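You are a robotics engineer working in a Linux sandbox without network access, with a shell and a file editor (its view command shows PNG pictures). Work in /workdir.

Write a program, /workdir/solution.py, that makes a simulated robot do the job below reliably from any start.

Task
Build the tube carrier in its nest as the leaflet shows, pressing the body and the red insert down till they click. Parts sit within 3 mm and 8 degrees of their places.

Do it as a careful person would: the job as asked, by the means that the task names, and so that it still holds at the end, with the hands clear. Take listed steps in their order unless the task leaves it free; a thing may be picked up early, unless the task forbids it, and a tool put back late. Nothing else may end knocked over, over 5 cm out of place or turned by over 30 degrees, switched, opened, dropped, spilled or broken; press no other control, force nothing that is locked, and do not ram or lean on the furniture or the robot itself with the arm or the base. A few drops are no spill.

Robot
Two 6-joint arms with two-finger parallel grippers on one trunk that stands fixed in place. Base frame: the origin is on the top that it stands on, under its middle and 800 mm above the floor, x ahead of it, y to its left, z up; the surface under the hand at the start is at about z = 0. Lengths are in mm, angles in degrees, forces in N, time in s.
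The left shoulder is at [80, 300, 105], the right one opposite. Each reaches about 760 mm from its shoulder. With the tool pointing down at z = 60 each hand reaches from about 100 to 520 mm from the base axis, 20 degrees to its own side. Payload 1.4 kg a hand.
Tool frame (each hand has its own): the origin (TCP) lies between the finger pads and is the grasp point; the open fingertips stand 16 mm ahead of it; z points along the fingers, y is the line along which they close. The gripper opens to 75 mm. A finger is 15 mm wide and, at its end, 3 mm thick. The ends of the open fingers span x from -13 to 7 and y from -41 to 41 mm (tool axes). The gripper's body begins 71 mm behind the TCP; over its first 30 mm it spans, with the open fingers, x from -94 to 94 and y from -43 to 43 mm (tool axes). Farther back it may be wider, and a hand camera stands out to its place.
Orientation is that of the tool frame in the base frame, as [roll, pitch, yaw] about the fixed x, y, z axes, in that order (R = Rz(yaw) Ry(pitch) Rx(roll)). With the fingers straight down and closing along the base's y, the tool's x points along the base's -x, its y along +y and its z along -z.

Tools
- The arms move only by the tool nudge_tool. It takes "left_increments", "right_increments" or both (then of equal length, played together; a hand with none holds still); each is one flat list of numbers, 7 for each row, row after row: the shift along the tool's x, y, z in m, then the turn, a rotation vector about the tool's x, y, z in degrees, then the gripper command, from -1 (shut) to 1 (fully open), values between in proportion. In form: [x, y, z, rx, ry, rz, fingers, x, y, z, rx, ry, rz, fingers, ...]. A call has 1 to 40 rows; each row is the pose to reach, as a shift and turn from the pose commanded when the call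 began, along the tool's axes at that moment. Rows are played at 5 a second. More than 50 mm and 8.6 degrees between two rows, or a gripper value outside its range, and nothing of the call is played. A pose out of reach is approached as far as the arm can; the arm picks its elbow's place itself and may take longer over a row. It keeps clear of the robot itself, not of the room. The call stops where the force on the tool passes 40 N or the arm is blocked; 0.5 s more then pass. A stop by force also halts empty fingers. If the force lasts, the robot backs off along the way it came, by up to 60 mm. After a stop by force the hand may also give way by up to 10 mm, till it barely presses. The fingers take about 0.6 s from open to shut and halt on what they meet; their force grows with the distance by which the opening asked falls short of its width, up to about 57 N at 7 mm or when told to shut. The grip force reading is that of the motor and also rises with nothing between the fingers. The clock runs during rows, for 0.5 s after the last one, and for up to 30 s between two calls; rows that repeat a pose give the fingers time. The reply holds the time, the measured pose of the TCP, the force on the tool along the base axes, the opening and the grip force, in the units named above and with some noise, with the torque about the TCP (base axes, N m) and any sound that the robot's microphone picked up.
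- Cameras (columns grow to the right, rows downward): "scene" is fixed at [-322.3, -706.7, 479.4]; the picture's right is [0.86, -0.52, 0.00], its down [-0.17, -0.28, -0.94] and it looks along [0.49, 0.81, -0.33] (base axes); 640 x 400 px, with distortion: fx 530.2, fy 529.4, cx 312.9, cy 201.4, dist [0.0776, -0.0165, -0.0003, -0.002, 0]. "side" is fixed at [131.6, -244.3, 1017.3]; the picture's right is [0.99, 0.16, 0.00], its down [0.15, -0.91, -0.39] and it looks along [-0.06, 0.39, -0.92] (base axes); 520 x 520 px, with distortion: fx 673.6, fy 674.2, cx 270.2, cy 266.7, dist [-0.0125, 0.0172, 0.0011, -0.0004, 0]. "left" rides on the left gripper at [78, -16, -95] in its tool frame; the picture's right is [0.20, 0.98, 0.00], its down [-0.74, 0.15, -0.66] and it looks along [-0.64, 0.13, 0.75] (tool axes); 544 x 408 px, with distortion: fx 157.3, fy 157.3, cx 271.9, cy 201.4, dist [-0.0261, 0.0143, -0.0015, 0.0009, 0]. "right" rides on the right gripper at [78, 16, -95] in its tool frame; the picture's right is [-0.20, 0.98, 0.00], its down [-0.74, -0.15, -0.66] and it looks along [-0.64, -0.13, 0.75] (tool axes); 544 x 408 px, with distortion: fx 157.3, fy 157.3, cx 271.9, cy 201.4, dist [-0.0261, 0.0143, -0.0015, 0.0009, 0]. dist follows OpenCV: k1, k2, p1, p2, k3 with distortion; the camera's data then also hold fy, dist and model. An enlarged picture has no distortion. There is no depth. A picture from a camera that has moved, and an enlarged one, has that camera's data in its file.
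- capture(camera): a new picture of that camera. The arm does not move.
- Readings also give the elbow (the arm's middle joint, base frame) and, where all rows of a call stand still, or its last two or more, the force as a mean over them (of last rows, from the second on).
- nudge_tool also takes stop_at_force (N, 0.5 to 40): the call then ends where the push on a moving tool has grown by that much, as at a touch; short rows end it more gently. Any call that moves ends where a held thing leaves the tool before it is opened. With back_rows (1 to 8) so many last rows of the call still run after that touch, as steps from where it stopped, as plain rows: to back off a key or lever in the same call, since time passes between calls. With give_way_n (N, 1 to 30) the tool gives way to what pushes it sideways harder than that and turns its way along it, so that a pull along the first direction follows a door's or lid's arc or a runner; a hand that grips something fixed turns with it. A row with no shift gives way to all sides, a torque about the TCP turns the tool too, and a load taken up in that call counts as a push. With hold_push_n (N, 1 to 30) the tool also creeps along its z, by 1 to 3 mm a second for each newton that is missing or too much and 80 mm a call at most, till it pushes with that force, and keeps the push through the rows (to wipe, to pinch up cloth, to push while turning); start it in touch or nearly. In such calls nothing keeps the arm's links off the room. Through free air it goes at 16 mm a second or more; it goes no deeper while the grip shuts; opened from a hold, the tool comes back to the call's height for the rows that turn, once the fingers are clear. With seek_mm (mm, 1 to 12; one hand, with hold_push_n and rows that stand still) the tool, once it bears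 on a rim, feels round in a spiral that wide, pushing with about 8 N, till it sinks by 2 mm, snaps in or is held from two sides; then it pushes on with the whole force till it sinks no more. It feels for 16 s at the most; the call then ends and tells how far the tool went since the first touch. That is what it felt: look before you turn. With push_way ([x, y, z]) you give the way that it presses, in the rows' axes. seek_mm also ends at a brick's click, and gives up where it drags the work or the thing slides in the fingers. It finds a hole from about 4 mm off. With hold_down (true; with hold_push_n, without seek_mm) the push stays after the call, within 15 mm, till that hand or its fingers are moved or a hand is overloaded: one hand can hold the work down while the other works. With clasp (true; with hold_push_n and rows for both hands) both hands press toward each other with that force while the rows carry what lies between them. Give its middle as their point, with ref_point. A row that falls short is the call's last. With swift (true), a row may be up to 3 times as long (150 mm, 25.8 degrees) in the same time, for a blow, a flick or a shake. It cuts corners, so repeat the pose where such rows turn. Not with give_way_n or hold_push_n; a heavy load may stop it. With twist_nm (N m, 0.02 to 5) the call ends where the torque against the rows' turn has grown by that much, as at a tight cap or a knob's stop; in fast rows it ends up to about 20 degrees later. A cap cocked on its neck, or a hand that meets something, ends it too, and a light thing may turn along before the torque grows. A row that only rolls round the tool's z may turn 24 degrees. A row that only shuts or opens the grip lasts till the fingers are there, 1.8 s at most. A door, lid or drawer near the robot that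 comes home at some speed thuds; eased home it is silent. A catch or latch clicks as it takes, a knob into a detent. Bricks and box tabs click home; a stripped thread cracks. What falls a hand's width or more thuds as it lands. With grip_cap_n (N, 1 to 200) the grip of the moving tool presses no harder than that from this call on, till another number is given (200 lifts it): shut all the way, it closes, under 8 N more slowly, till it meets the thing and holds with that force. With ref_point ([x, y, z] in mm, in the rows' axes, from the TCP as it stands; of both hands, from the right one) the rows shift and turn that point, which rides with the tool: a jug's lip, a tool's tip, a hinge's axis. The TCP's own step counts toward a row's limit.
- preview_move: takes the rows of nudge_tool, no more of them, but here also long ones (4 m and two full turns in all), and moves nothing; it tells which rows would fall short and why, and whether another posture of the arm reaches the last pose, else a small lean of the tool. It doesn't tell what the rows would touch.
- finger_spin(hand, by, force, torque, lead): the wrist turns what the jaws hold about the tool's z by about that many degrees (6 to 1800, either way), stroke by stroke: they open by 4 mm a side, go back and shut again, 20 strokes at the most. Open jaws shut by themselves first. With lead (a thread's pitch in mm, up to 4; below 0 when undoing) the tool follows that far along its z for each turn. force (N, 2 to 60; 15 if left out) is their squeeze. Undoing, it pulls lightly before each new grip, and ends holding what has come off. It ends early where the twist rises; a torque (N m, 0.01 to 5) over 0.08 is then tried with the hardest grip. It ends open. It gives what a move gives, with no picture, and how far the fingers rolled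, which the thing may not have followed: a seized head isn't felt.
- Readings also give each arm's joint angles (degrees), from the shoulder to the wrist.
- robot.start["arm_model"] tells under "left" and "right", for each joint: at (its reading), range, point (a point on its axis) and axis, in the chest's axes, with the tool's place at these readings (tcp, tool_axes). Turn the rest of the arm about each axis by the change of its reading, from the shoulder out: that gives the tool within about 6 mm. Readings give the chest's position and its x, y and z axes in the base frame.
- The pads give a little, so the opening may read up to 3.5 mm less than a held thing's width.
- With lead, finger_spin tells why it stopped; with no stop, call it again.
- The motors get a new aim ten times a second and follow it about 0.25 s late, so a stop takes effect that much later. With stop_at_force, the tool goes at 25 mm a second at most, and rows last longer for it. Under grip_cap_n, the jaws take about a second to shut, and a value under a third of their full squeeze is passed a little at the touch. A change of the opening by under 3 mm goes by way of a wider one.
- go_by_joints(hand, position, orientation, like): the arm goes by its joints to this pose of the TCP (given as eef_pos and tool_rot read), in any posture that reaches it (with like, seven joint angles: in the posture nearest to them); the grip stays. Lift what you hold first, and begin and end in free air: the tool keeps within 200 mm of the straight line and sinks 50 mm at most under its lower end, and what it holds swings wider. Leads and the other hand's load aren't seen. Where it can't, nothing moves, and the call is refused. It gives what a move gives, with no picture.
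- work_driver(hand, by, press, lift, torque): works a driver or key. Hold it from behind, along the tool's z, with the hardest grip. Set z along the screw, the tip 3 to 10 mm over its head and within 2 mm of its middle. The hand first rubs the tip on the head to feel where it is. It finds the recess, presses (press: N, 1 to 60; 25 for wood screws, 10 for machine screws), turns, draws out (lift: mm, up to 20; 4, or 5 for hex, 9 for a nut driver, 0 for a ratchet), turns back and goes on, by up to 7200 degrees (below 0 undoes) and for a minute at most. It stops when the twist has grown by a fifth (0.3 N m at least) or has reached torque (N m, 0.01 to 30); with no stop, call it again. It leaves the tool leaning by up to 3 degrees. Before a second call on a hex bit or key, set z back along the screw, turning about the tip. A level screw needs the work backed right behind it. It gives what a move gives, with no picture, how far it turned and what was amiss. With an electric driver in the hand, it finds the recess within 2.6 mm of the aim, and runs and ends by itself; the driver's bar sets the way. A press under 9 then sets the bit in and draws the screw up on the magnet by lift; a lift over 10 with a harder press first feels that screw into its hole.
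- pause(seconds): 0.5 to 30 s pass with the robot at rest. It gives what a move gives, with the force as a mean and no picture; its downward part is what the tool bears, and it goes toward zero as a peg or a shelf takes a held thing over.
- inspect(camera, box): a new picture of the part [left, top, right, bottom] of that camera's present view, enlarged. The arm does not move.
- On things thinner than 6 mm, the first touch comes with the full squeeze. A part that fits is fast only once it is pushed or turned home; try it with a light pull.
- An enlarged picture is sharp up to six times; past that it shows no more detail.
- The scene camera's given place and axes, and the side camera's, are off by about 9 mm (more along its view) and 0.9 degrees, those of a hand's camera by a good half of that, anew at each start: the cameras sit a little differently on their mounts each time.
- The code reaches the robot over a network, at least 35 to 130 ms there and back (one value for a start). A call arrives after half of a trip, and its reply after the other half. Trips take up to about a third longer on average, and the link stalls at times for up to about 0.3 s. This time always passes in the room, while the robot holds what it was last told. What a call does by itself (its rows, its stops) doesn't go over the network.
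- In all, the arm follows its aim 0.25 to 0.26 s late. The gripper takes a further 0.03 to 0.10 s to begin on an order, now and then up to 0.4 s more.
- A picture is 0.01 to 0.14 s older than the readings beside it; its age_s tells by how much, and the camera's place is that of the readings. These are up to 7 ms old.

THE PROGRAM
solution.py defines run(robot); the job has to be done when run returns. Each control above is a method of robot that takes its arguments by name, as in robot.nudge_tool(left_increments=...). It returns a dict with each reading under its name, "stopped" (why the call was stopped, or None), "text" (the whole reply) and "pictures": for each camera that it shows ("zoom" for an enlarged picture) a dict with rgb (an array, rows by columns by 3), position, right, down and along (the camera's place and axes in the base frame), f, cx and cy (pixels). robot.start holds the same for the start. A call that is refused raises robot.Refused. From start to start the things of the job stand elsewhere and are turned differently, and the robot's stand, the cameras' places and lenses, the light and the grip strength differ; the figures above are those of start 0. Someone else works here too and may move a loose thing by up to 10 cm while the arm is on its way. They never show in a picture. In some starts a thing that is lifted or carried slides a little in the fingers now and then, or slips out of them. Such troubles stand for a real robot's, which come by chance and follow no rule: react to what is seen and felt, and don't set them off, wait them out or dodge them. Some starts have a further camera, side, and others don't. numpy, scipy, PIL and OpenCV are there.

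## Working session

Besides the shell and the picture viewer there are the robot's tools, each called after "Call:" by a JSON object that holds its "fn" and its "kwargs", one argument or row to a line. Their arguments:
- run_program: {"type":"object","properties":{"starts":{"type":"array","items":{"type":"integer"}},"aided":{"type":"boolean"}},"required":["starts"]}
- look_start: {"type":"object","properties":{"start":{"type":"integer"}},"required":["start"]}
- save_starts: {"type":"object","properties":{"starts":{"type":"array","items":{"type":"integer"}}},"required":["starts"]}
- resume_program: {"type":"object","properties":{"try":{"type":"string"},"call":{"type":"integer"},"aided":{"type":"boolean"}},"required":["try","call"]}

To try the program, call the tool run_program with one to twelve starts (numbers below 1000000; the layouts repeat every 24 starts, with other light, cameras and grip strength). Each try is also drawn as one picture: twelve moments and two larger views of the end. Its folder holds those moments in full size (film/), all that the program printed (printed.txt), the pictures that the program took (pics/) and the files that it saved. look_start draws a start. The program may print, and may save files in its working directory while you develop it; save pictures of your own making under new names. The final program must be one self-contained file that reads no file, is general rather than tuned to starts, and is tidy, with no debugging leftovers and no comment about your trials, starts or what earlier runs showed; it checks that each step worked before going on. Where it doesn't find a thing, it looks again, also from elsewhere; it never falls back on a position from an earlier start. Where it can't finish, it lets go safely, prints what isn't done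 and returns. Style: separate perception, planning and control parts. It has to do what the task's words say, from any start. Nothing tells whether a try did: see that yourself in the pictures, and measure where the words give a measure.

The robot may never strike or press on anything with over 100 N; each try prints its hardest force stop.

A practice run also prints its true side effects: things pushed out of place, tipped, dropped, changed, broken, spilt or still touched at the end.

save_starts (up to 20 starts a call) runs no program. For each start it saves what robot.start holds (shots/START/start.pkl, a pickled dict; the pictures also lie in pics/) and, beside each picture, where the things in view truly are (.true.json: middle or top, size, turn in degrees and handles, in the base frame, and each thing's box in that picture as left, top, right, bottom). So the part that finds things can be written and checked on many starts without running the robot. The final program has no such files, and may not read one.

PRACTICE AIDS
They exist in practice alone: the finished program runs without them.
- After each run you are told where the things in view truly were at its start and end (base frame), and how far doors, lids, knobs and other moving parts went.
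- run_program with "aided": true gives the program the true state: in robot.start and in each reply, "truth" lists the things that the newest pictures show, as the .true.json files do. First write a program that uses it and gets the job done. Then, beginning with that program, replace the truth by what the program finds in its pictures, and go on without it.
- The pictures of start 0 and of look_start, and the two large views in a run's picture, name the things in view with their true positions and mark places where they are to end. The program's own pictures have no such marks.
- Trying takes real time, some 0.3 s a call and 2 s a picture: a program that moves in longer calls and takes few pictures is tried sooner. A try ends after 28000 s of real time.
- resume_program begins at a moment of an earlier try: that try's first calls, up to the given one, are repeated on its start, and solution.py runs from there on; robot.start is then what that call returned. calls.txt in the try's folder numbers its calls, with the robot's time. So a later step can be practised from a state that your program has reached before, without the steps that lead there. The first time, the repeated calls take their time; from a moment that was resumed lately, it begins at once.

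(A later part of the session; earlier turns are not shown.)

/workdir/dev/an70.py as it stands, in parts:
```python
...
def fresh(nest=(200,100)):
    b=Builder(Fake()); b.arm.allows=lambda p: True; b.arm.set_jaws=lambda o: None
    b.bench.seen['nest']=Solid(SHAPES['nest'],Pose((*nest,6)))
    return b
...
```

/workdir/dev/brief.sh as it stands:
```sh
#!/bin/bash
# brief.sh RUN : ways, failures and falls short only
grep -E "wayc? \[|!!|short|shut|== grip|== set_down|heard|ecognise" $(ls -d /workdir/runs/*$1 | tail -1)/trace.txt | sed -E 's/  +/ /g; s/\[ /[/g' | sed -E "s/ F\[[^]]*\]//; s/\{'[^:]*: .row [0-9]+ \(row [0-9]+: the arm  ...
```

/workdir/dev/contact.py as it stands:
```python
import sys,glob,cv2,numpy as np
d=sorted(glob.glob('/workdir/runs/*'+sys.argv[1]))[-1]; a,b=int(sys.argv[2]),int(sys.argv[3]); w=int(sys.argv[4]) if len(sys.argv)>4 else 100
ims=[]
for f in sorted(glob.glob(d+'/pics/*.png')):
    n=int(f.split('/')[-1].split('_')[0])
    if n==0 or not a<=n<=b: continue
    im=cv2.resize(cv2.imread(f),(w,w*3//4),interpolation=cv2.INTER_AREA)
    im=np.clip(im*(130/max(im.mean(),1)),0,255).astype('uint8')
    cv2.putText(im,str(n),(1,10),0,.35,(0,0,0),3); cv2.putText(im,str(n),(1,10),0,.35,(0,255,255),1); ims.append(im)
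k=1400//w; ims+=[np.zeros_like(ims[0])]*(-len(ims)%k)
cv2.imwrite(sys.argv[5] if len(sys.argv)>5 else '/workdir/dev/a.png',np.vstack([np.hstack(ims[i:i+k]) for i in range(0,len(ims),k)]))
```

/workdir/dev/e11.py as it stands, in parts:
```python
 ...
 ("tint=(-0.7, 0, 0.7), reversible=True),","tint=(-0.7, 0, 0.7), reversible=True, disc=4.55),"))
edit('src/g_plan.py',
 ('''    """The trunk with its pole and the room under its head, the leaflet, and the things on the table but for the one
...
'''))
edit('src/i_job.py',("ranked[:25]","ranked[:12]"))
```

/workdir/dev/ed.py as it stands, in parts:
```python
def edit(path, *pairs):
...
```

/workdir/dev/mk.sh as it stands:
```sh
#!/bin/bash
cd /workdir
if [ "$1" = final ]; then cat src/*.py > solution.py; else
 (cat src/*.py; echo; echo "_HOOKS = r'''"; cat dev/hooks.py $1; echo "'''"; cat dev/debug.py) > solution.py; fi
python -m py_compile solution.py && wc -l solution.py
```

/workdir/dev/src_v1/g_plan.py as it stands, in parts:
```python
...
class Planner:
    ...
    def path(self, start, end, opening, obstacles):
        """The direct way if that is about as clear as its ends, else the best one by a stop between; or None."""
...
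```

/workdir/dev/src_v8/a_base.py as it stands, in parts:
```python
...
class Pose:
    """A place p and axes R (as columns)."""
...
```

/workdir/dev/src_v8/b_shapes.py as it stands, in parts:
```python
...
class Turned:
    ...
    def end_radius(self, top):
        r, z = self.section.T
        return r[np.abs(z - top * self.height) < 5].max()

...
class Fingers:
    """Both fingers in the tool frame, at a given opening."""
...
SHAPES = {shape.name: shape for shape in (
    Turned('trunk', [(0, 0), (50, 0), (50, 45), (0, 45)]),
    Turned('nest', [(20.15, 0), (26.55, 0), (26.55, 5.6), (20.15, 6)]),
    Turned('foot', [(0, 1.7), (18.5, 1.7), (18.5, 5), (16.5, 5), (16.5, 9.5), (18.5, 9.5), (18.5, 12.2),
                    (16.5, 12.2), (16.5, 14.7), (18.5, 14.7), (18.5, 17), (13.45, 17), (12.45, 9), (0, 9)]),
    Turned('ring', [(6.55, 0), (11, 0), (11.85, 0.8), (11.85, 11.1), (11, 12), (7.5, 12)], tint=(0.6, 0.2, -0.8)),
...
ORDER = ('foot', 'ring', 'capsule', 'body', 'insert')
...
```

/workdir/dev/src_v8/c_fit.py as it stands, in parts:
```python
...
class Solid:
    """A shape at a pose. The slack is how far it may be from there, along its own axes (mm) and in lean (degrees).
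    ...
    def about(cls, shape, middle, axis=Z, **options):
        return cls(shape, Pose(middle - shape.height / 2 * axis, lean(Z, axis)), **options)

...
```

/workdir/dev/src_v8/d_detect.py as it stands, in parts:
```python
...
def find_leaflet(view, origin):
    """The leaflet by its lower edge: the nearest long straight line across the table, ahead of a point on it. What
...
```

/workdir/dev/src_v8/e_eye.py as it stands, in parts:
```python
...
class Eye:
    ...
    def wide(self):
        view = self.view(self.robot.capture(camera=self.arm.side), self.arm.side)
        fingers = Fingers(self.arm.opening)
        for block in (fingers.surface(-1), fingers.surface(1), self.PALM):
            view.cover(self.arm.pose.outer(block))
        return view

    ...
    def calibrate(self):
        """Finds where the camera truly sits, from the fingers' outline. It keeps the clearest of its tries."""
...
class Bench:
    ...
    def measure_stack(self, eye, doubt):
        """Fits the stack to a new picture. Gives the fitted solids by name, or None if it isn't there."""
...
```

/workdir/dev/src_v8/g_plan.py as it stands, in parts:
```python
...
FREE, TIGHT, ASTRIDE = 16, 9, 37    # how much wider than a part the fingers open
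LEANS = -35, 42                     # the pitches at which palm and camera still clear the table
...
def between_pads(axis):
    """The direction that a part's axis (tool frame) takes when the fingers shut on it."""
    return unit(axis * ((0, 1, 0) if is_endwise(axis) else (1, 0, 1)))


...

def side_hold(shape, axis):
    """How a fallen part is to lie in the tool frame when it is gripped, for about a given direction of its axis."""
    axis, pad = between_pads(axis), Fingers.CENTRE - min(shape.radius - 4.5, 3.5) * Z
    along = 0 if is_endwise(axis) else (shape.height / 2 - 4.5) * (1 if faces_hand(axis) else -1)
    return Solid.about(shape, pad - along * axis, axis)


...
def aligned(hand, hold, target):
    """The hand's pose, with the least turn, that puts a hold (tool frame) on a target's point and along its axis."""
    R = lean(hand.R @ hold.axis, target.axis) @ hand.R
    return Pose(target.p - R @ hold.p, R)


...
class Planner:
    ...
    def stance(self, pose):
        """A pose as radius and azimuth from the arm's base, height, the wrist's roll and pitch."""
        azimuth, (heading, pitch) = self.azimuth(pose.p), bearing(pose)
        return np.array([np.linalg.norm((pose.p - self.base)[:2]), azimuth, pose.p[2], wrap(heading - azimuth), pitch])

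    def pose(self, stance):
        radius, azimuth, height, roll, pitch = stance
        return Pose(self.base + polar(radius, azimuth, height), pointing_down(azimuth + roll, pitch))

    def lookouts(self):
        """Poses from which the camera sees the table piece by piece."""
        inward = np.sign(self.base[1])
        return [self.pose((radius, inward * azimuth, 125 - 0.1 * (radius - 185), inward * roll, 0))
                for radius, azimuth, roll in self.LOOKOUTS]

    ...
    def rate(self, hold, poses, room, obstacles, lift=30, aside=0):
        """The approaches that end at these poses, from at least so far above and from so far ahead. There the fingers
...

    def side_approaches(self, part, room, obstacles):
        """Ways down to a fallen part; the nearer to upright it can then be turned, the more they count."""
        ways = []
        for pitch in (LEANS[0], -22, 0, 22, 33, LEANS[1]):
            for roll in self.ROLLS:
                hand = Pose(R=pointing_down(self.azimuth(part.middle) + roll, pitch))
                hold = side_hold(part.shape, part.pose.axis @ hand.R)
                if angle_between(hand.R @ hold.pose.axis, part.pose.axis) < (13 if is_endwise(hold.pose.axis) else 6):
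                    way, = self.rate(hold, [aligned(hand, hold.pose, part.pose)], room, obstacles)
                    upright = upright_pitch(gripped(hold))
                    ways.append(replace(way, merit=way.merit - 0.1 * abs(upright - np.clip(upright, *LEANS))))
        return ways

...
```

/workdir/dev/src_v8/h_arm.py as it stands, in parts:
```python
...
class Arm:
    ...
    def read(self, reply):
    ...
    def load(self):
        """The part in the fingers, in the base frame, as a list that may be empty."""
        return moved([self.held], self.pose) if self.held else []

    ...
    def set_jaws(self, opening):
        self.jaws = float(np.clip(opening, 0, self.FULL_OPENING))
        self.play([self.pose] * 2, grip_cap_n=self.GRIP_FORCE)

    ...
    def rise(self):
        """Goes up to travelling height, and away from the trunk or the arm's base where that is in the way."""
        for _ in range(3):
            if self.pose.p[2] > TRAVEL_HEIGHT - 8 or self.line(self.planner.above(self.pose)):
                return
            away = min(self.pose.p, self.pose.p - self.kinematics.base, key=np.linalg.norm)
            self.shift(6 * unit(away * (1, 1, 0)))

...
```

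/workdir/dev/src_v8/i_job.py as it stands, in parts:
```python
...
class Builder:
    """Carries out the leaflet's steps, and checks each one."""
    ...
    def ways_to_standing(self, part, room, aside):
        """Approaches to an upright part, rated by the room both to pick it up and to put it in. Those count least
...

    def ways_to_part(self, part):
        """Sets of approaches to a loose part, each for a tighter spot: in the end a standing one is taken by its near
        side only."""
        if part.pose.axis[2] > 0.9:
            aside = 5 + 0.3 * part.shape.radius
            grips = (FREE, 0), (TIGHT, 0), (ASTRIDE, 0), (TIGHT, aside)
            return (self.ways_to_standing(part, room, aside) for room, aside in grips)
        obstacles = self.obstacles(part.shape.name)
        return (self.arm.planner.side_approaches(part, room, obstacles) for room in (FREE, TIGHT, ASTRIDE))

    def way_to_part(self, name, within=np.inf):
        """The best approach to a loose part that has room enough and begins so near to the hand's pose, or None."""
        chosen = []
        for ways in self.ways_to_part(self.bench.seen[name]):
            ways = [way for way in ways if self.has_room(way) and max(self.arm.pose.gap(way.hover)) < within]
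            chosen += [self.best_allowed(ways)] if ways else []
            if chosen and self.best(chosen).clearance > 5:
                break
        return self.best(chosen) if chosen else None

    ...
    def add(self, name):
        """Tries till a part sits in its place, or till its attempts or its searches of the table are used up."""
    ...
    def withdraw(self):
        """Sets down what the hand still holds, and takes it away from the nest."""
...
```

```bash
cd /workdir && cat src/h_arm.py
```

```text
# ======================================================================================================
# Control: one arm
# ======================================================================================================

class Arm:
    """Moves one arm. Every move is the difference from the pose that it reads to the pose that is wanted."""
    FULL_OPENING = 75.0
    ROWS = 40           # the most that a call takes
    GRIP_FORCE, PRESS_LIMIT, TOUCH = 40, 28, 6
    STIFFNESS = 1.0     # N for each mm that the aim lies beyond what the hand touches

    def __init__(self, robot, side):
        self.robot, self.side = robot, side
        start = robot.start
        chest = Pose(start['chest position'], np.transpose(start['chest axes']))
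        self.kinematics = Kinematics(start['arm_model'][side], chest)
        self.jaws = self.FULL_OPENING
        self.held, self.width = None, 0.0
        self.catches = 0
        self.read(start)
        self.eye = Eye(robot, self)
        self.planner = Planner(self.kinematics, self.eye)

    def read(self, reply):
        def value(name):
            return np.array(reply[f'{self.side}_{name}'], float)

        self.pose = Pose(value('eef_pos'), Rotation.from_euler('xyz', value('tool_rot'), degrees=True).as_matrix())
        self.angles = value('joint angles')[self.kinematics.joints]
        self.force, self.opening = value('wrist_force'), float(value('opening'))
        self.listen(reply)

    def listen(self, reply):
        """Counts the catches that have snapped in and have not popped out again."""
        sounds = str(reply.get('heard') or '')
        self.catches = max(0, self.catches + sounds.count('snap') - sounds.count('pop'))

    def load(self):
        """The part in the fingers, in the base frame, as a list that may be empty."""
        return moved([self.held], self.pose) if self.held else []

    def rows(self, origin, poses):
        """The robot's argument for a move through the poses. Its rotation vectors grow on beyond half a turn."""
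        rows, last = [], np.zeros(3)
        for step in (origin.inverse() @ pose for pose in poses):
            twist = rotation_vector(step.R)
            last = twist - 360 * unit(twist) * (np.linalg.norm(twist - last) > 180)
            rows.append((*step.p / 1000, *last, 2 * self.jaws / self.FULL_OPENING - 1))
        return {f'{self.side}_increments': np.ravel(rows).tolist()}

    def allows(self, poses):
        """Whether the robot itself finds a path to be in reach and clear of its body, with the fingers as they are."""
        rows = self.rows(self.pose, poses[::-1 - len(poses) // (self.ROWS + 1)][::-1])
        return 'fall short' not in self.robot.preview_move(**rows)['text']

    def play(self, poses, **options):
        """Runs through the poses, a row each. Tells whether it got through all of them."""
        origin = self.pose
        for first in range(0, len(poses), self.ROWS):
            batch = poses[first:first + self.ROWS]
            reply = self.robot.nudge_tool(**self.rows(origin, batch), **options)
            self.read(reply)
            if self.held and self.opening < self.width - 4:
                name, self.held = self.held.shape.name, None
                raise Failure(f'the {name} is not in the fingers')
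            if reply['stopped'] or 'out of reach' in reply['text']:
                return False
            origin = batch[-1]
        return True

    def line(self, goal, step=20.0, **options):
        distance, angle = self.pose.gap(goal)
        count = 1 + int(max(distance / step, angle / 5))
        return self.play([self.pose.toward(goal, (i + 1) / count) for i in range(count)], **options)

    def shift(self, shift):
        return self.line(self.pose.shifted(shift))

    def feel(self, shift):
        """Moves slowly and stops at a touch. Tells whether the way was free."""
        return self.line(self.pose.shifted(shift), 2.0, stop_at_force=self.TOUCH)

    def bring(self, hold, target, turning):
        """Brings a hold (tool frame) to a target. Small errors are made up only in part and without turning, since
        the soft joints stick and then overshoot."""
        if turning and angle_between((self.pose @ hold).axis, target.axis) > 1.5:
            self.line(aligned(self.pose, hold, target))
        for _ in range(3):
            miss = target.p - (self.pose @ hold).p
            if np.linalg.norm(miss) > 0.8:
                self.shift(miss * (1 if np.hypot(*miss[:2]) > 3 else (0.65, 0.65, 1)))
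            if np.linalg.norm(self.force) > self.TOUCH:
                self.ease()
                break
        if np.linalg.norm(target.p - (self.pose @ hold).p) > 8:
            raise Failure('the hand does not get there')

    def press(self, way, catches):
        """Presses harder step by step till so many catches hold, and no longer, since bending pops them out again."""
        for _ in range(16):
            if self.catches >= catches or -self.force @ way > self.PRESS_LIMIT:
                break
            self.shift(4 * way)
        self.ease()
        return self.catches >= catches

    def ease(self):
        """Takes the strain out of the arm, so that it doesn't spring when the fingers open."""
        for _ in range(5):
            if np.linalg.norm(self.force) > 2:
                self.shift(self.force / self.STIFFNESS)

    def set_jaws(self, opening):
        self.jaws = float(np.clip(opening, 0, self.FULL_OPENING))
        self.play([self.pose] * 2, grip_cap_n=self.GRIP_FORCE)

    def shut_on(self, part):
        """Shuts the fingers on a part (tool frame). Tells whether they have stopped at its width."""
        self.set_jaws(0)
        if abs(self.opening + 1 - grip_width(part)) < 3:
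            self.held, self.width = gripped(part), self.opening
        return self.held is not None

    def let_go(self, width=0):
        """Opens the fingers clear of what they hold, and of a given width."""
        self.ease()
        self.held = None
        self.set_jaws(max(self.opening, width) + 12)

    def rise(self):
        """Goes up to travelling height, and away from the trunk or the arm's base where that is in the way."""
        for _ in range(3):
            if self.pose.p[2] > TRAVEL_HEIGHT - 8 or self.line(self.planner.above(self.pose)):
                return
            away = min(self.pose.p, self.pose.p - self.kinematics.base, key=np.linalg.norm)
            self.shift(6 * unit(away * (1, 1, 0)))

    def travel(self, goal, obstacles):
        """Goes through free air to a pose at travelling height. Tells whether it got there."""
        paths = self.planner.paths(self.pose, goal, max(self.jaws, self.opening), obstacles, self.held)
        path = next(filter(self.allows, paths), None)
        return path is not None and self.play(path) and (self.pose.gap(goal)[0] < 5 or self.line(goal))
```

```bash
cd /workdir && diff -r src dev/src_v8 && echo same && python - <<'E'
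import sys; sys.path.insert(0,'dev')
from ed import edit
edit('src/g_plan.py',
 (('def side_hold(shape, axis):','    along = 0 if is_endwise'),
  '''def side_hold(shape, axis, aside):
    """How a fallen part is to lie in the tool frame when it is gripped, for about a given direction of its axis. One
    that is upside down may lie so far off centre on the camera's side."""
    axis = between_pads(axis)
    pad = Fingers.CENTRE - min(shape.radius - 4.5, 3.5) * Z + aside * np.cross(Y, axis)
'''),
 ('def side_approaches(self, part, room, obstacles):','def side_approaches(self, part, room, aside, obstacles):'),
 ('for pitch in (LEANS[0], -22, 0, 22, 33, LEANS[1]):','for pitch in (LEANS[0], -22, -10, 0, 22, 33, LEANS[1]):'),
 ('hold = side_hold(part.shape, part.pose.axis @ hand.R)','hold = side_hold(part.shape, part.pose.axis @ hand.R, aside)'),
 ('way, = self.rate(hold, [aligned(hand, hold.pose, part.pose)], room, obstacles)','way, = self.rate(hold, [aligned(hand, hold.pose, part.pose)], room, obstacles, aside=aside)'))
edit('src/i_job.py',
 (('    def ways_to_part(self, part):','    def way_to_part('),
  '''    def ways_to_part(self, part):
        """Sets of approaches to a loose part, each for a tighter spot: in the end one that stands, either way up, is
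        taken by its near side only."""
        uprightness, grips = part.pose.axis[2], [(FREE, 0), (TIGHT, 0), (ASTRIDE, 0)]
        if abs(uprightness) > 0.9:
            grips.append((TIGHT, 5 + 0.3 * part.shape.end_radius(uprightness > 0)))
        if uprightness > 0.9:
            return (self.ways_to_standing(part, *grip) for grip in grips)
        obstacles = self.obstacles(part.shape.name)
        return (self.arm.planner.side_approaches(part, *grip, obstacles) for grip in grips)

'''))
E
cat dev/lib.py | head -20
cat > dev/an77.py <<'E'
exec(open('/workdir/dev/an70.py').read().split("if 'an70'")[0])
for name,xy in (('insert',(135,308)),('insert',(130,308)),('insert',(140,308)),('insert',(117,251)),('ring',(135,308)),('ring',(117,251)),('foot',(135,308)),('body',(135,308)),('insert',(220,200))):
    b=fresh((183,150)); s=SHAPES[name]; b.bench.seen[name]=Solid.about(s,np.array((*xy,s.height/2)),-Z); t=time.process_time()
    w=b.way_to_part(name)
    print(name,xy, w and (b.arm.planner.stance(w.pose).round(0),'clear %.0f merit %.0f open %.0f slant %.0f'%(w.clearance,w.merit,w.opening,np.linalg.norm(w.slant)),w.hold.pose.p.round(1),w.hold.pose.axis.round(2)),'%.1fs'%(time.process_time()-t))
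E
python dev/an77.py
```

```text
same
import glob, pickle, sys, time
for _f in sorted(glob.glob('/workdir/src/*.py')):
    exec(compile(open(_f).read(), _f, 'exec'))
np.set_printoptions(precision=2, suppress=True, linewidth=200)
def load(s):
    return pickle.load(open(glob.glob(f'/workdir/runs/0[01][09]_start{s}/log.pkl')[0],'rb'))
def reading(r, side='left'):
    return Pose(r[side+'_eef_pos'], Rotation.from_euler('xyz', r[side+'_tool_rot'], degrees=True).as_matrix())
def given(pic):
    return Pose(pic['position'], np.array([pic['right'], pic['down'], pic['along']]).T)
def draw(view, solids, others=(), size=400, gamma=.8):
    pts=[]; 
    for s in solids:
        P,T=s.outline(view,[o for o in (*solids,*others) if o is not s])
        if len(P)==0: continue
        uv=view.project(P); off,cl=find_edges(view,uv,view.normals(P,T),2); pts.append((uv,off,cl))
    uv,off,cl=(np.concatenate(x) for x in zip(*pts))
    lo=uv.min(0); hi=uv.max(0); mid=(lo+hi)/2; half=(hi-lo).max()/2*1.15+4; k=size/2/half
    M=np.array([[k,0,size/2-k*mid[0]],[0,k,size/2-k*mid[1]]])
    im=cv2.warpAffine((255*(view.rgb[:,:,::-1]/255)**gamma).astype('uint8'),M,(size,size),flags=cv2.INTER_CUBIC)
insert (135, 308) (array([ 84.,  11.,  36.,  35., -10.]), 'clear 8 merit -5 open 27 slant 8', array([8.9, 0. , 9.4]), array([-0.17, -0.  ,  0.98])) 8.8s
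insert (130, 308) (array([ 79.,  11.,  36.,  35., -10.]), 'clear 4 merit -10 open 27 slant 8', array([8.9, 0. , 9.4]), array([-0.17, -0.  ,  0.98])) 7.6s
insert (140, 308) (array([ 89.,  10.,  36.,  36., -10.]), 'clear 13 merit -1 open 27 slant 8', array([8.9, 0. , 9.4]), array([-0.17, -0.  ,  0.98])) 8.3s
insert (117, 251) (array([ 83., -36.,  36.,  35., -10.]), 'clear 8 merit -6 open 27 slant 8', array([8.9, 0. , 9.4]), array([-0.17, -0.  ,  0.98])) 9.3s
ring (135, 308) (array([ 83.,  12.,  20.,  44., -10.]), 'clear 3 merit -11 open 33 slant 9', array([9.7, 0. , 9.6]), array([-0.17, -0.  ,  0.98])) 7.2s
ring (117, 251) (array([ 83., -35.,  20.,  44., -10.]), 'clear 3 merit -11 open 33 slant 9', array([9.7, 0. , 9.6]), array([-0.17, -0.  ,  0.98])) 7.4s
foot (135, 308) (array([ 86.,  12.,  25.,  34., -10.]), 'clear 5 merit -9 open 46 slant 11', array([11.7,  0. ,  9.9]), array([-0.17, -0.  ,  0.98])) 8.7s
body (135, 308) (array([ 85.,  12.,  37.,  35., -10.]), 'clear 9 merit -4 open 41 slant 10', array([11. ,  0. ,  9.8]), array([-0.17, -0.  ,  0.98])) 7.8s
insert (220, 200) (array([190., -30.,  33.,  78., -35.]), 'clear 31 merit 4 open 34 slant 0', array([3.1, 0. , 8.8]), array([-0.57, -0.  ,  0.82])) 1.5s
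```

```bash
cd /workdir && wc -l runs/059_start146/calls.txt && sed -n '1,3p' runs/059_start146/calls.txt | cut -c1-200; grep -n "" runs/059_start146/calls.txt | sed -n '280,345p' | cut -c1-90; cat dev/debug.py | head -80; cat dev/hooks.py
```

```text
431 runs/059_start146/calls.txt
1 0.1 s inspect
2 0.3 s capture
3 2.4 s inspect
280:280 230.6 s inspect
281:281 231.6 s nudge_tool
282:282 232.4 s nudge_tool
283:283 233.5 s nudge_tool
284:284 234.7 s nudge_tool
285:285 235.7 s nudge_tool
286:286 235.8 s inspect
287:287 236.9 s nudge_tool
288:288 237.1 s preview_move
289:289 237.2 s preview_move
290:290 242.1 s nudge_tool
291:291 242.2 s capture
292:292 242.3 s inspect
293:293 247.8 s preview_move
294:294 248.1 s preview_move
295:295 248.2 s preview_move
296:296 249.2 s nudge_tool
297:297 249.3 s inspect
298:298 250.3 s nudge_tool
299:299 251.2 s nudge_tool
300:300 252.0 s nudge_tool
301:301 252.1 s inspect
302:302 252.9 s nudge_tool
303:303 253.8 s nudge_tool
304:304 254.6 s nudge_tool
305:305 254.7 s inspect
306:306 255.6 s nudge_tool
307:307 256.4 s nudge_tool
308:308 257.2 s nudge_tool
309:309 257.3 s inspect
310:310 259.1 s nudge_tool
311:311 259.3 s inspect
312:312 261.1 s nudge_tool
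313:313 262.1 s nudge_tool
314:314 262.2 s inspect
315:315 263.7 s nudge_tool
316:316 263.9 s preview_move
317:317 268.6 s nudge_tool
318:318 269.8 s nudge_tool
319:319 269.9 s capture
320:320 271.7 s inspect
321:321 275.2 s preview_move
322:322 276.7 s nudge_tool
323:323 276.8 s capture
324:324 278.5 s inspect
325:325 278.9 s inspect
326:326 282.1 s inspect
327:327 285.9 s preview_move
328:328 287.7 s nudge_tool
329:329 287.9 s capture
330:330 289.8 s inspect
331:331 293.7 s preview_move
332:332 295.7 s nudge_tool
333:333 295.8 s capture
334:334 297.6 s preview_move
335:335 299.5 s nudge_tool
336:336 299.6 s capture
337:337 301.9 s preview_move
338:338 306.6 s nudge_tool
339:339 306.7 s capture
340:340 308.8 s preview_move
341:341 314.4 s nudge_tool
342:342 314.5 s capture
343:343 316.6 s inspect
344:344 317.1 s preview_move
345:345 321.3 s nudge_tool


# ---------------- debugging harness (dev builds only)
import pickle, traceback, time as _time, builtins
np.set_printoptions(precision=1, suppress=True, linewidth=200)
_N = [0]; _T = [0.0]; _OUT = []; _SUM = []; _PICS = [0]; _BEFORE = []
def _log(*a):
    with open('log.pkl', 'ab') as f: pickle.dump(a, f)
def _p(*a): _OUT.append(' '.join(map(str, a)))
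def _s(*a): _p(*a); _SUM.append(_OUT[-1])
_TRUTH = {}
class _Rec:
    def __init__(self, robot):
        self.robot = robot; self.start = robot.start; self.Refused = robot.Refused
        _log('start', {}, robot.start)
    def __getattr__(self, name):
        def f(**kw):
            r = getattr(self.robot, name)(**kw)
            _log(name, kw, r); _N[0] += 1; _PICS[0] += name in ('capture', 'inspect')
            if r.get('truth'): _TRUTH.update({t['name'].split()[-1]: t for t in r['truth']})
            if 'time' in r and r['time'] is not None: _T[0] = r['time']
            if name == 'nudge_tool':
                side = 'left' if 'left_increments' in kw else 'right'
                rows = np.reshape(kw[side + '_increments'], (-1, 7))
                extra = {k: v for k, v in r.items() if not k.startswith(('left_', 'right_', 'chest', 'stopped in', 'stops so')) and k not in ('time', 'text', 'pictures', 'truth') and 'hardest' not in k and v is not None and 'joints allow' not in k}
                _p('   #%d t%.0f %s n%d d%s g%.0f %s -> p%s F%s op%.1f %s' % (_N[0], r['time'], side[0], len(rows), rows[-1, :3] * 1000, (rows[-1, 6] + 1) * 37.5,
                      'feel' if 'stop_at_force' in kw else '', np.array(r[side + '_eef_pos']), np.array(r[side + '_wrist_force']), r[side + '_opening'], extra or ''))
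                if extra: _SUM.append('#%d %s' % (_N[0], ' '.join(str(v)[:70] for v in extra.values())))
            elif r.get('heard'): _s('#%d heard' % _N[0], r['heard'])
            if r.get('truth'): _p('      truth', ' '.join('%s%s' % (t['name'].split()[-1], t['centre']) for t in r['truth'] if t['name'].split()[-1] in ORDER))
            return r
        return f
def _name(solid): return getattr(solid.shape, 'name', 'fingers')
_FITS = {}
def _keep(v, ss, os=()):
    _FITS[_N[0]] = (v.pose.p, v.pose.R, [(_name(s), s.pose.p, s.pose.R, s.support) for s in ss], [(o.shape.half * 2, o.pose.p, o.pose.R) for o in os])
def _flush():
    pickle.dump(_FITS, open('fits.pkl', 'wb'))
def _trace(cls, meth, after=None):
    old = getattr(cls, meth)
    def new(self, *a, **kw):
        if after is None: _p('== %s %s #%d t%.0f' % (meth, ' '.join(x for x in a if isinstance(x, str)), _N[0], _T[0]))
        try:
            r = old(self, *a, **kw)
        except Failure as e:
            if not hasattr(e, 'told'): _s('#%d !! %s: %s' % (_N[0], meth, e)); e.told = 1
            raise
        if after: after(self, r, *a, **kw)
        return r
    setattr(cls, meth, new)
def _sol(s): return '%s p%s lean%s sup %.2f' % (_name(s), s.pose.p, np.degrees(s.pose.axis[:2]), s.support)
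exec(_HOOKS)
_run = run
def run(robot):
    t0 = _time.time()
    try:
        _run(_Rec(robot))
    except Exception:
        _s(traceback.format_exc()[-500:])
    finally:
        _flush()
        open('trace.txt', 'w').write('\n'.join(_OUT))
        print('\n'.join(_SUM)[-600:])
        import resource
        print('END calls %d pics %d t %.0f real %.0f cpu %.0f mem %d' % (_N[0], _PICS[0], _T[0], _time.time() - t0, _time.process_time(), resource.getrusage(0).ru_maxrss // 1024))
for m in ('survey', 'get_over', 'pick', 'place', 'grip', 'put_in', 'set_down', 'recover', 'withdraw', 'fetch', 'find', 'add'):
    if hasattr(Builder, m): _trace(Builder, m)
_trace(Bench, 'refresh', lambda b, r, e, n: _p('  refreshed trunk', _sol(b.trunk), 'clutter', [_sol(c) for c in b.clutter], 'leaflet', b.leaflet and b.leaflet.frame.p))
_trace(Eye, 'calibrate', lambda e, r: _p('  mount', e.mount.p, 'trust %.2f' % e.trust))
_V = [None]
_trace(Eye, 'zoom', lambda e, r, *a: _V.__setitem__(0, r))
_trace(Eye, 'wide', lambda e, r: _keep(r, [], [e.fingers()]))
def _ident(e, r, hints):
    _keep(_V[0], [r] if r else [], [e.fingers()])
    _p('  #%d identify' % _N[0], [(h.name, round(h.score, 2)) for h in hints], hints[0].base, '->', r and _sol(r))
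_trace(Eye, 'identify', _ident)
_best_resting = best_resting
_R = [None]
def best_resting(*a):
    _R[0] = _best_resting(*a); return _R[0]
def _recog(e, ok, shape, middle, doubt, known):
    r = _R[0]
    _keep(_V[0], [r], [e.fingers()])
    _p('  #%d recognise near' % _N[0], middle, '->', _sol(r), 'axis', r.pose.axis * 10, 'mid', r.middle, 'ev %.0f' % r.evidence, 'OK' if ok else 'no')
_trace(Eye, 'recognise', _recog)
def _look(e, r, solids, doubt, beside=()):
    _keep(_V[0], list(r) + e.arm.load(), [e.fingers()])
    t = '  #%d look ' % _N[0]
    if r: t += _sol(r[0]) + ''.join(' | %s %s %.2f' % (_name(s), r[0].pose.inner(s.pose.p), s.support) for s in r[1:])
    if r and _name(r[0]) != 'nest': t += ' in tool %s' % e.arm.pose.inner(r[0].pose.p)
    if e.arm.held:
        t += ' || held ' + _sol(e.arm.held)
        if r: w = e.arm.load()[0].pose; t += ' at %s lean %s' % (r[0].pose.inner(w.p), np.degrees(w.axis @ r[0].pose.R)[:2])
    _p(t)
_trace(Eye, 'look', _look)
_trace(Builder, 'way_to_part', lambda b, r, n, **k: _p('  way' + 'c' * len(k), b.arm.planner.stance(r.hover), 'clear %.0f merit %.0f open %.0f' % (r.clearance, r.merit, r.opening)) if r else _p('  no way'))
_trace(Bench, 'check_seat', lambda b, r, e, n: r or _s('#%d check_seat %s False' % (_N[0], n)))
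_trace(Arm, 'shut_on', lambda a, r, part: _p('  shut', r, 'op %.1f want %.1f' % (a.opening, grip_width(part)), r and 'upright pitch %.0f' % upright_pitch(a.held)))
```

```bash
cd /workdir && sed -n '/^class Bench/,$p' src/e_eye.py; ls shots | tr '\n' ' '
```

```text
class Bench:
    """What is known of the table: the nest with what is built in it, the loose parts and the obstacles."""
    NEAR = 125

    def __init__(self):
        self.seen = {}
        self.built = {}
        self.leaflet = None
        self.trunk = Solid(SHAPES['trunk'], Pose(), (10, 10, 4), 1)
        self.clutter = []
        self.upset = False      # whether loose parts may have fallen over

    def seat(self, name):
        """Where a part's underside is or belongs: on its host's axis, at its height over the nest's plate."""
        offset = self.built.get(name, self.built.get(FITS[name].host, (0, 0)))
        return self.seen['nest'].pose @ Pose((*offset, FITS[name].seat))

    def stack(self):
        """The nest and those parts in it that can be seen."""
        hidden = ('ring', 'capsule') if 'body' in self.built else ()
        return [replace(self.seen['nest'], slack=(5, 5, 5), lean_slack=2)] + [
            Solid(SHAPES[name], self.seat(name), (FITS[name].play, FITS[name].play, 0.05), 0.05)
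            for name in self.built if name not in hidden]

    def measure_stack(self, eye, doubt):
        """Fits the stack to a new picture. Gives the fitted solids by name, or None if it isn't there."""
        stack = eye.look(self.stack(), doubt)
        if support(stack) < 0.55 or abs(stack[0].pose.p[2] - NEST_PLATE) > 20:
            return None
        self.seen['nest'] = stack[0]
        for part in stack[1:]:
            fit = FITS[part.shape.name]
            host = np.array(self.built.get(fit.host, (0, 0)))
            offset = stack[0].pose.inner(part.pose.p)[:2] - host
            self.built[part.shape.name] = host + unit(offset) * min(np.linalg.norm(offset), fit.play)
        return {solid.shape.name: solid for solid in stack}

    def check_seat(self, eye, name):
        """Whether a part that has just gone into the nest is seen to sit in its place. If so, it counts as built."""
        fit = FITS[name]
        self.built[name] = self.seen['nest'].pose.inner(self.seat(name).p)[:2]
        stack = self.measure_stack(eye, 8)
        if not (stack and stack[name].support > 0.53 and
                np.linalg.norm(stack[fit.host].pose.inner(stack[name].pose.p)[:2]) < fit.play + 1.2):
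            del self.built[name]
        return name in self.built

    def neighbours(self, point, within, apart):
        """The known things near a point, but for one, as groups of solids."""
        groups = [self.stack() if name == 'nest' else [solid] for name, solid in self.seen.items() if name != apart]
        return [group for group in groups if level_distance(group[0].middle, point) < within]

    def measure_part(self, eye, name, doubt):
        """Fits a loose part to a new picture. Gives its pose; if it isn't there, forgets it and gives None. Where there
        is little doubt about its place, less of it has to show."""
        part = self.seen.pop(name)
        beside = sum(self.neighbours(part.middle, 35, name), [])
        part = eye.look([replace(part, slack=(5, 5, 5), lean_slack=0.15 * part.shape.radius)], doubt, beside)[0]
        if part.support < (0.5 if doubt > 10 else 0.35):
            return None
        self.seen[name] = part
        return part.pose

    def settle(self, eye, name, level):
        """Slides a loose part along the line of sight toward a level that has been felt; less if that line is flat."""
        part = self.seen[name]
        ray = unit(part.middle - eye.pose.p)
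        slide = np.clip(level - part.footing[2], -14, 14) * ray[2] / (ray[2] ** 2 + 0.1)
        self.seen[name] = replace(part, pose=part.pose.shifted(slide * ray))
        return self.seen[name].pose

    def recognise(self, eye, name, point, doubt):
        """Looks for a loose part near a point, however it may lie. Tells whether it is there."""
        self.seen.pop(name, None)
        part = eye.recognise(SHAPES[name], point, doubt, self.neighbours(point, 60, name))
        if part and -25 < part.footing[2] < FITS[name].mouth + 35:
            self.seen[name] = part
        return name in self.seen

    def is_on_catch(self, part):
        """Whether a part with a catch is so far in that it only needs pressing."""
        x, y, z = self.seat(part.shape.name).inner(part.pose.p)
        return FITS[part.shape.name].clicks > 0 and np.hypot(x, y) < 4 and abs(z) < 7 and part.pose.axis[2] > 0.98

    def is_open(self, point):
        """Whether a point lies on the open table."""
        behind_leaflet = self.leaflet is not None and self.leaflet.distance(point) < -12
        return level_distance(point, self.trunk.pose.p) > 40 and not behind_leaflet

    def is_vacant(self, point):
        """Whether a loose part could stand there."""
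        return self.is_open(point) and not (self.built and level_distance(point, self.seen['nest'].pose.p) < 35)

    def note(self, solid):
        if solid.shape.name not in self.built and not (self.built and solid.shape.name == 'nest'):
            self.seen[solid.shape.name] = solid

    def look_for(self, eye, wanted, view):
        """Looks closely at all that may be one of the wanted things in a wide picture."""
        for hints in sightings(view):
            likely = [hint for hint in hints
                      if hint.name in wanted and hint.name not in self.seen and hint.score > hints[0].score - 0.15]
            known = any(level_distance(solid.pose.p, hints[0].base) < 15 for solid in self.seen.values())
            if likely and not known and self.is_vacant(likely[0].base) and (solid := eye.identify(hints)):
                self.note(solid)

    def look_for_fallen(self, eye, name, view):
        """Looks closely at all that may be a fallen part in a wide picture, and at the nest if that is near."""
        shape = SHAPES[name]
        points = [point for point in blobs_of(view, shape)
                  if self.is_open(point) and (shape.tint or not self.neighbours(point, 12, name))][:4]
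        mouth = self.seat(name).outer((FITS[name].mouth - FITS[name].seat + shape.height / 4) * Z)
        if level_distance(mouth, view.pose.p) < self.NEAR and view.shows(view.project(mouth)):
            points.insert(0, mouth)
        return any(self.recognise(eye, name, point, 15) for point in points)

    def refresh(self, eye, name):
        """Measures a loose part and all that stands near it anew, since the readings err differently in each pose."""
        view, place = eye.wide(), self.seen[name].footing

        def near(point):
            return level_distance(point, place) < self.NEAR and view.shows(view.project(point))

        if self.built and near(self.seen['nest'].pose.p):
            self.measure_stack(eye, 25)
        if self.upset:
            self.recognise(eye, name, self.seen[name].middle, 25)
        else:
            self.measure_part(eye, name, 25)
        if name not in self.seen:
            return
        place = self.seen[name].footing
        if near(self.trunk.pose.p + 40 * unit(place - self.trunk.pose.p)):
            trunk = Solid(SHAPES['trunk'], Pose(place[2] * Z, lean(Z, upward(self.seen[name].pose))), (10, 10, 3), 0.5)
            trunk = refine(view, search(view, [trunk], 30, 10, [eye.fingers()]), [eye.fingers()])[0]
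            self.trunk = trunk if trunk.support > 0.5 else self.trunk
        self.clutter = []
        for hints in reversed(sightings(view)):
            point = hints[0].base
            if near(point) and hints[0].score > 0.6 and self.is_vacant(point) and level_distance(point, place) > 20:
                solid = eye.identify(hints)
                if solid and solid.shape.name != name:
                    self.note(solid)
                elif hints[0].score > 0.8:
                    self.clutter.append(Solid(SHAPES[hints[0].name], Pose(point)))
        if self.leaflet and self.leaflet.distance(place) < self.NEAR:
            leaflet = find_leaflet(view, eye.arm.kinematics.base + place[2] * Z)
            if leaflet and leaflet.agrees_with(self.leaflet, place):
                self.leaflet = Leaflet(leaflet.frame, self.leaflet.span)


0 1 10 11 110 113 12 13 14 15 16 17 18 19 2 20 21 22 23 3 4 5 6 65 7 8 9 92 
```

Call:
{"fn": "save_starts", "kwargs": {
  "starts": [146]
}}

```text
shots/146: start.pkl, pics/000_scene.true.json, pics/000_right.true.json, pics/000_left.true.json, pics/000_side.true.json
```

```bash
cd /workdir && cat > dev/resume_146.py <<'E'
_first = pickle.load(open('/workdir/shots/146/start.pkl', 'rb'))
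def _run_from(robot):
    now = robot.robot.pause(seconds=0.5)
    robot.start = _first
    b = Builder(robot); b.arm.read(now); b.arm.jaws = b.arm.opening; b.ATTEMPTS = 6; b.SEARCHES = 1
    b.arm.rise(); b.arm.set_jaws(75)
    b.arm.eye.calibrate()
    b.bench.seen['nest'] = Solid(SHAPES['nest'], Pose((NX, NY, 6)))
    b.bench.built = {n: np.zeros(2) for n in ORDER[:4]}; b.arm.catches = 1; b.bench.upset = True
    lk = b.lookouts()
    for _ in range(2):
        next(lk); b.arm.eye.calibrate()
        b.bench.leaflet = b.bench.leaflet or find_leaflet(b.arm.eye.wide(), b.arm.kinematics.base)
    _s('stack', bool(b.bench.measure_stack(b.arm.eye, 25)), b.bench.seen['nest'].pose.p)
    b.add('insert'); _s('insert is in'); b.withdraw()
run = _run_from
E
python - <<'E'
import json
for t in json.load(open('/workdir/shots/146/pics/000_side.true.json')):
    print({k:t[k] for k in t if k in('name','middle','top','centre')})
E
```

```text
{}
{}
```

```bash
cd /workdir && python - <<'E'
import json
d=json.load(open('/workdir/shots/146/pics/000_side.true.json'))
print(d.keys())
for t in d['things']: print({k:t[k] for k in t if k in('name','middle','top','centre')})
E
```

```text
dict_keys(['time_s', 'things'])
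{'name': 'ribbed carrier foot', 'centre': [269.0, 397.0, 9.0]}
{'name': 'brass ballast ring', 'centre': [81.0, 80.0, 6.0]}
{'name': 'blue chip capsule', 'centre': [146.0, -111.0, 6.0]}
{'name': 'numbered carrier body', 'centre': [80.0, 140.0, 15.0]}
{'name': 'red funnel insert', 'centre': [293.0, 304.0, 14.0]}
{'name': 'blue plug', 'centre': [377.0, -293.0, 7.0]}
{'name': 'red plug', 'centre': [377.0, -227.0, 7.0]}
{'name': 'carrier leaflet', 'centre': [454.0, 302.0, 133.0]}
{'name': 'red plug', 'centre': [377.0, -163.0, 7.0]}
{'name': 'red lead', 'centre': [250.0, -195.0, 3.0]}
{'name': 'green plug', 'centre': [377.0, -97.0, 7.0]}
{'name': 'green plug', 'centre': [377.0, -33.0, 7.0]}
{'name': 'green lead', 'centre': [250.0, -65.0, 3.0]}
```

```bash
cd /workdir && sed -i 's/NX, NY/183, 150/' dev/resume_146.py && dev/mk.sh dev/resume_146.py
```

```text
1899 solution.py
```

Call:
{"fn": "resume_program", "kwargs": {
  "try": "059_start146",
  "call": 318
}}

```text
start 146: the program ran to its end; ended at 503 s after 202 calls; force stops 0; side effects: none; picture: runs/061_start146/film.png
truly, at the start (base frame, mm): ribbed carrier foot middle [269.0, 397.0, 9.0], turned 20.0 degrees; brass ballast ring middle [81.0, 80.0, 6.0], turned -165.0 degrees; blue chip capsule middle [146.0, -111.0, 6.0], turned -70.0 degrees; numbered carrier body middle [80.0, 140.0, 15.0], turned -125.0 degrees; red funnel insert middle [293.0, 304.0, 14.0], turned 107.0 degrees; blue plug middle [377.0, -293.0, 7.0], turned -90.0 degrees; red plug middle [377.0, -227.0, 7.0], turned -90.0 degrees; carrier leaflet middle [454.0, 302.0, 133.0], turned -90.0 degrees; red plug middle [377.0, -163.0, 7.0], turned -90.0 degrees; red lead middle [250.0, -195.0, 3.0]; green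 plug middle [377.0, -97.0, 7.0], turned -90.0 degrees; green plug middle [377.0, -33.0, 7.0], turned -90.0 degrees; green lead middle [250.0, -65.0, 3.0]
truly, at the end (base frame, mm): ribbed carrier foot middle [184.0, 150.0, 15.0], turned -34.0 degrees; brass ballast ring middle [184.0, 151.0, 21.0], turned -129.0 degrees; blue chip capsule middle [184.0, 151.0, 21.0], turned -107.0 degrees; numbered carrier body middle [184.0, 150.0, 38.0], turned -113.0 degrees; red funnel insert middle [184.0, 150.0, 46.0], turned 44.0 degrees; blue plug middle [377.0, -293.0, 7.0], turned -90.0 degrees; red plug middle [377.0, -227.0, 7.0], turned -90.0 degrees; red plug middle [377.0, -163.0, 7.0], turned -90.0 degrees; carrier leaflet middle [454.0, 302.0, 133.0], turned -90.0 degrees; red lead middle [250.0, -195.0, 3.0]; green plug middle [377.0, -97.0, 7.0], turned -90.0 degrees; green plug middle [377.0, -33.0, 7.0], turned -90.0 degrees; green lead middle [250.0, -65.0, 3.0]
stack True [179.5 146.3  10.5]
#59 row 8 (row 8: the arm would meet the robot's body; short by 4.0 mm and
#60 !! grip: the fingers do not get round the insert
#105 stopped in row 17 (left hand): the force on the tool changed by as muc
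#149 stopped in row 13 (left hand): the force on the tool changed by as muc
#194 snap
insert is in
END calls 201 pics 50 t 503 real 285 cpu 88 mem 171
```

```bash
cd /workdir && dev/mk.sh final && dev/brief.sh 061_start146; python dev/contact.py 061_start146 1 999 140 dev/a.png
```

```text
1782 solution.py
 #10 recognise insert sup 0.99 axis [3.1 -9.5 -0.2] mid [185.5 140.2 30.7] ev 8 no
 #15 recognise insert sup 1.00 axis [2.5 -9.6 1.6] mid [183.6 140.6 33.1] ev 11 no
 #16 recognise insert sup 0.65 axis [-0.1 -0. -10. ] mid [134.3 304.9 19. ] ev 22 OK
 way [120. 11.3 105. 32.5 -10. ] clear 7 merit -7 open 27
 #33 recognise insert sup 0.89 axis [-0.1 0.1 -10. ] mid [132.7 305.5 19.8] ev 29 OK
 wayc [120. 10.1 105. 24.3 -10. ] clear 5 merit -8 open 27
 way [120. 11.9 105. 32.5 -10. ] clear 6 merit -8 open 27
== grip #50 t333
 #59 d[5.1 0.2 15. ] g27 feel -> p[142.5 315. 44.2] op27.2 BODY short by 4.0 mm
#60 !! grip: the fingers do not get round the insert
 way [120. 13. 105. 32.4 -10. ] clear 5 merit -9 open 27
 #70 recognise insert sup 0.89 axis [-0.1 0.1 -10. ] mid [132.9 306.6 20. ] ev 28 OK
 wayc [120. 12.7 105. 32.5 -10. ] clear 6 merit -8 open 27
 way [120. 12.7 105. 32.5 -10. ] clear 6 merit -8 open 27
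== grip #86 t379
 shut True op 17.0 want 18.4 upright pitch 170
== set_down #101 t391
 way [251.1 -30.3 105. -20. 0. ] clear 28 merit 17 open 42
 #114 recognise insert sup 0.80 axis [-5.7 -7.9 2.1] mid [281.3 192.7 17.4] ev 20 OK
 wayc [242.3 -25.1 105. -10.7 22.4] clear 30 merit 2 open 44
 way [243.8 -29.5 105. 83.7 33. ] clear 31 merit 13 open 42
 way [243.8 -29.5 105. 83.7 33. ] clear 31 merit 13 open 42
 #121 recognise insert sup 0.75 axis [-5.6 -7.9 2.3] mid [280.7 189.3 14.1] ev 43 OK
 wayc [245.1 -30.2 105. 84.7 33. ] clear 27 merit 13 open 42
 way [245.1 -30.2 105. 84.7 33. ] clear 27 merit 13 open 42
== grip #125 t428
 shut True op 25.6 want 26.4 upright pitch -44
== set_down #145 t446
 way [211.6 -29.1 105. 0. 0. ] clear 31 merit 18 open 42
 #158 recognise insert sup 0.87 axis [-0.1 0.1 10. ] mid [241.5 195.6 18.3] ev 52 OK
 wayc [209.6 -29.8 105. -0.1 0.7] clear 28 merit 18 open 42
 way [209.6 -29.8 105. -0.1 0.7] clear 28 merit 18 open 42
== grip #162 t471
 shut True op 25.7 want 26.4 upright pitch -0
 #194 d[0. -0.1 4. ] g0 -> p[181.2 147.5 74.6] op25.7 {'heard': 'snap'}
```

View /workdir/dev/a.png

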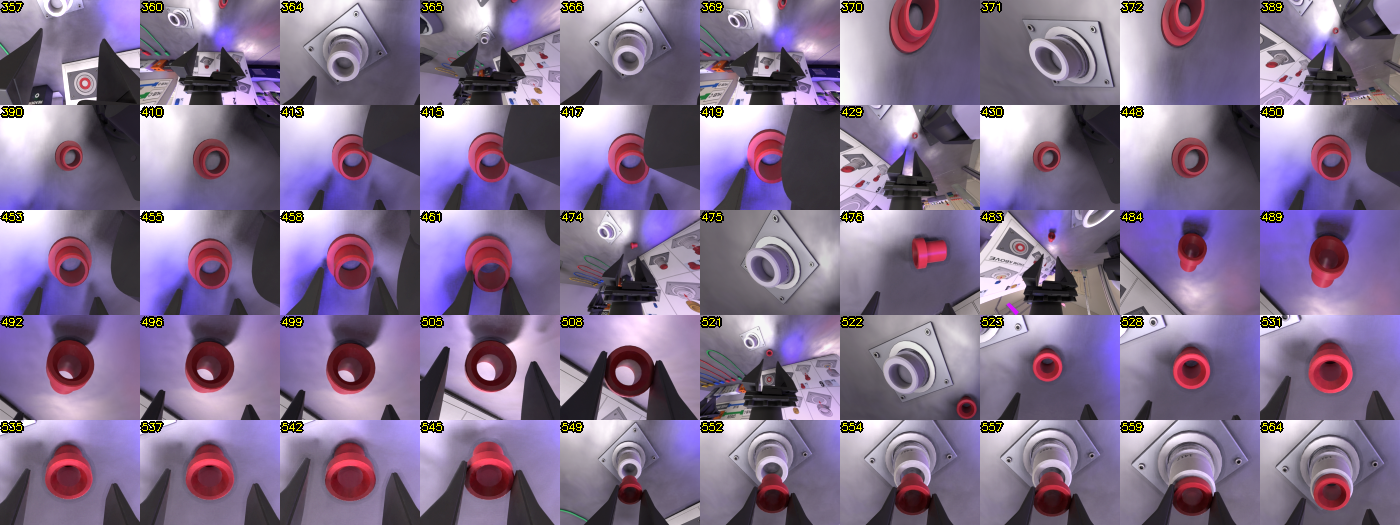

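```bash
cd /workdir && rm -rf dev/src_v9 && cp -r src dev/src_v9 && dev/mk.sh final && python dev/names.py solution.py; awk 'length>120' solution.py | wc -l; md5sum solution.py; rm -f runs/061_start146/log.pkl; df -h /workdir | tail -1
```

```text
1782 solution.py
undefined: set()
unused: ['run']
0
a6af63dc128ed893a6c63d7f023e6b32  solution.py
/dev/vda        252G  2.9G   79G   4% /
```

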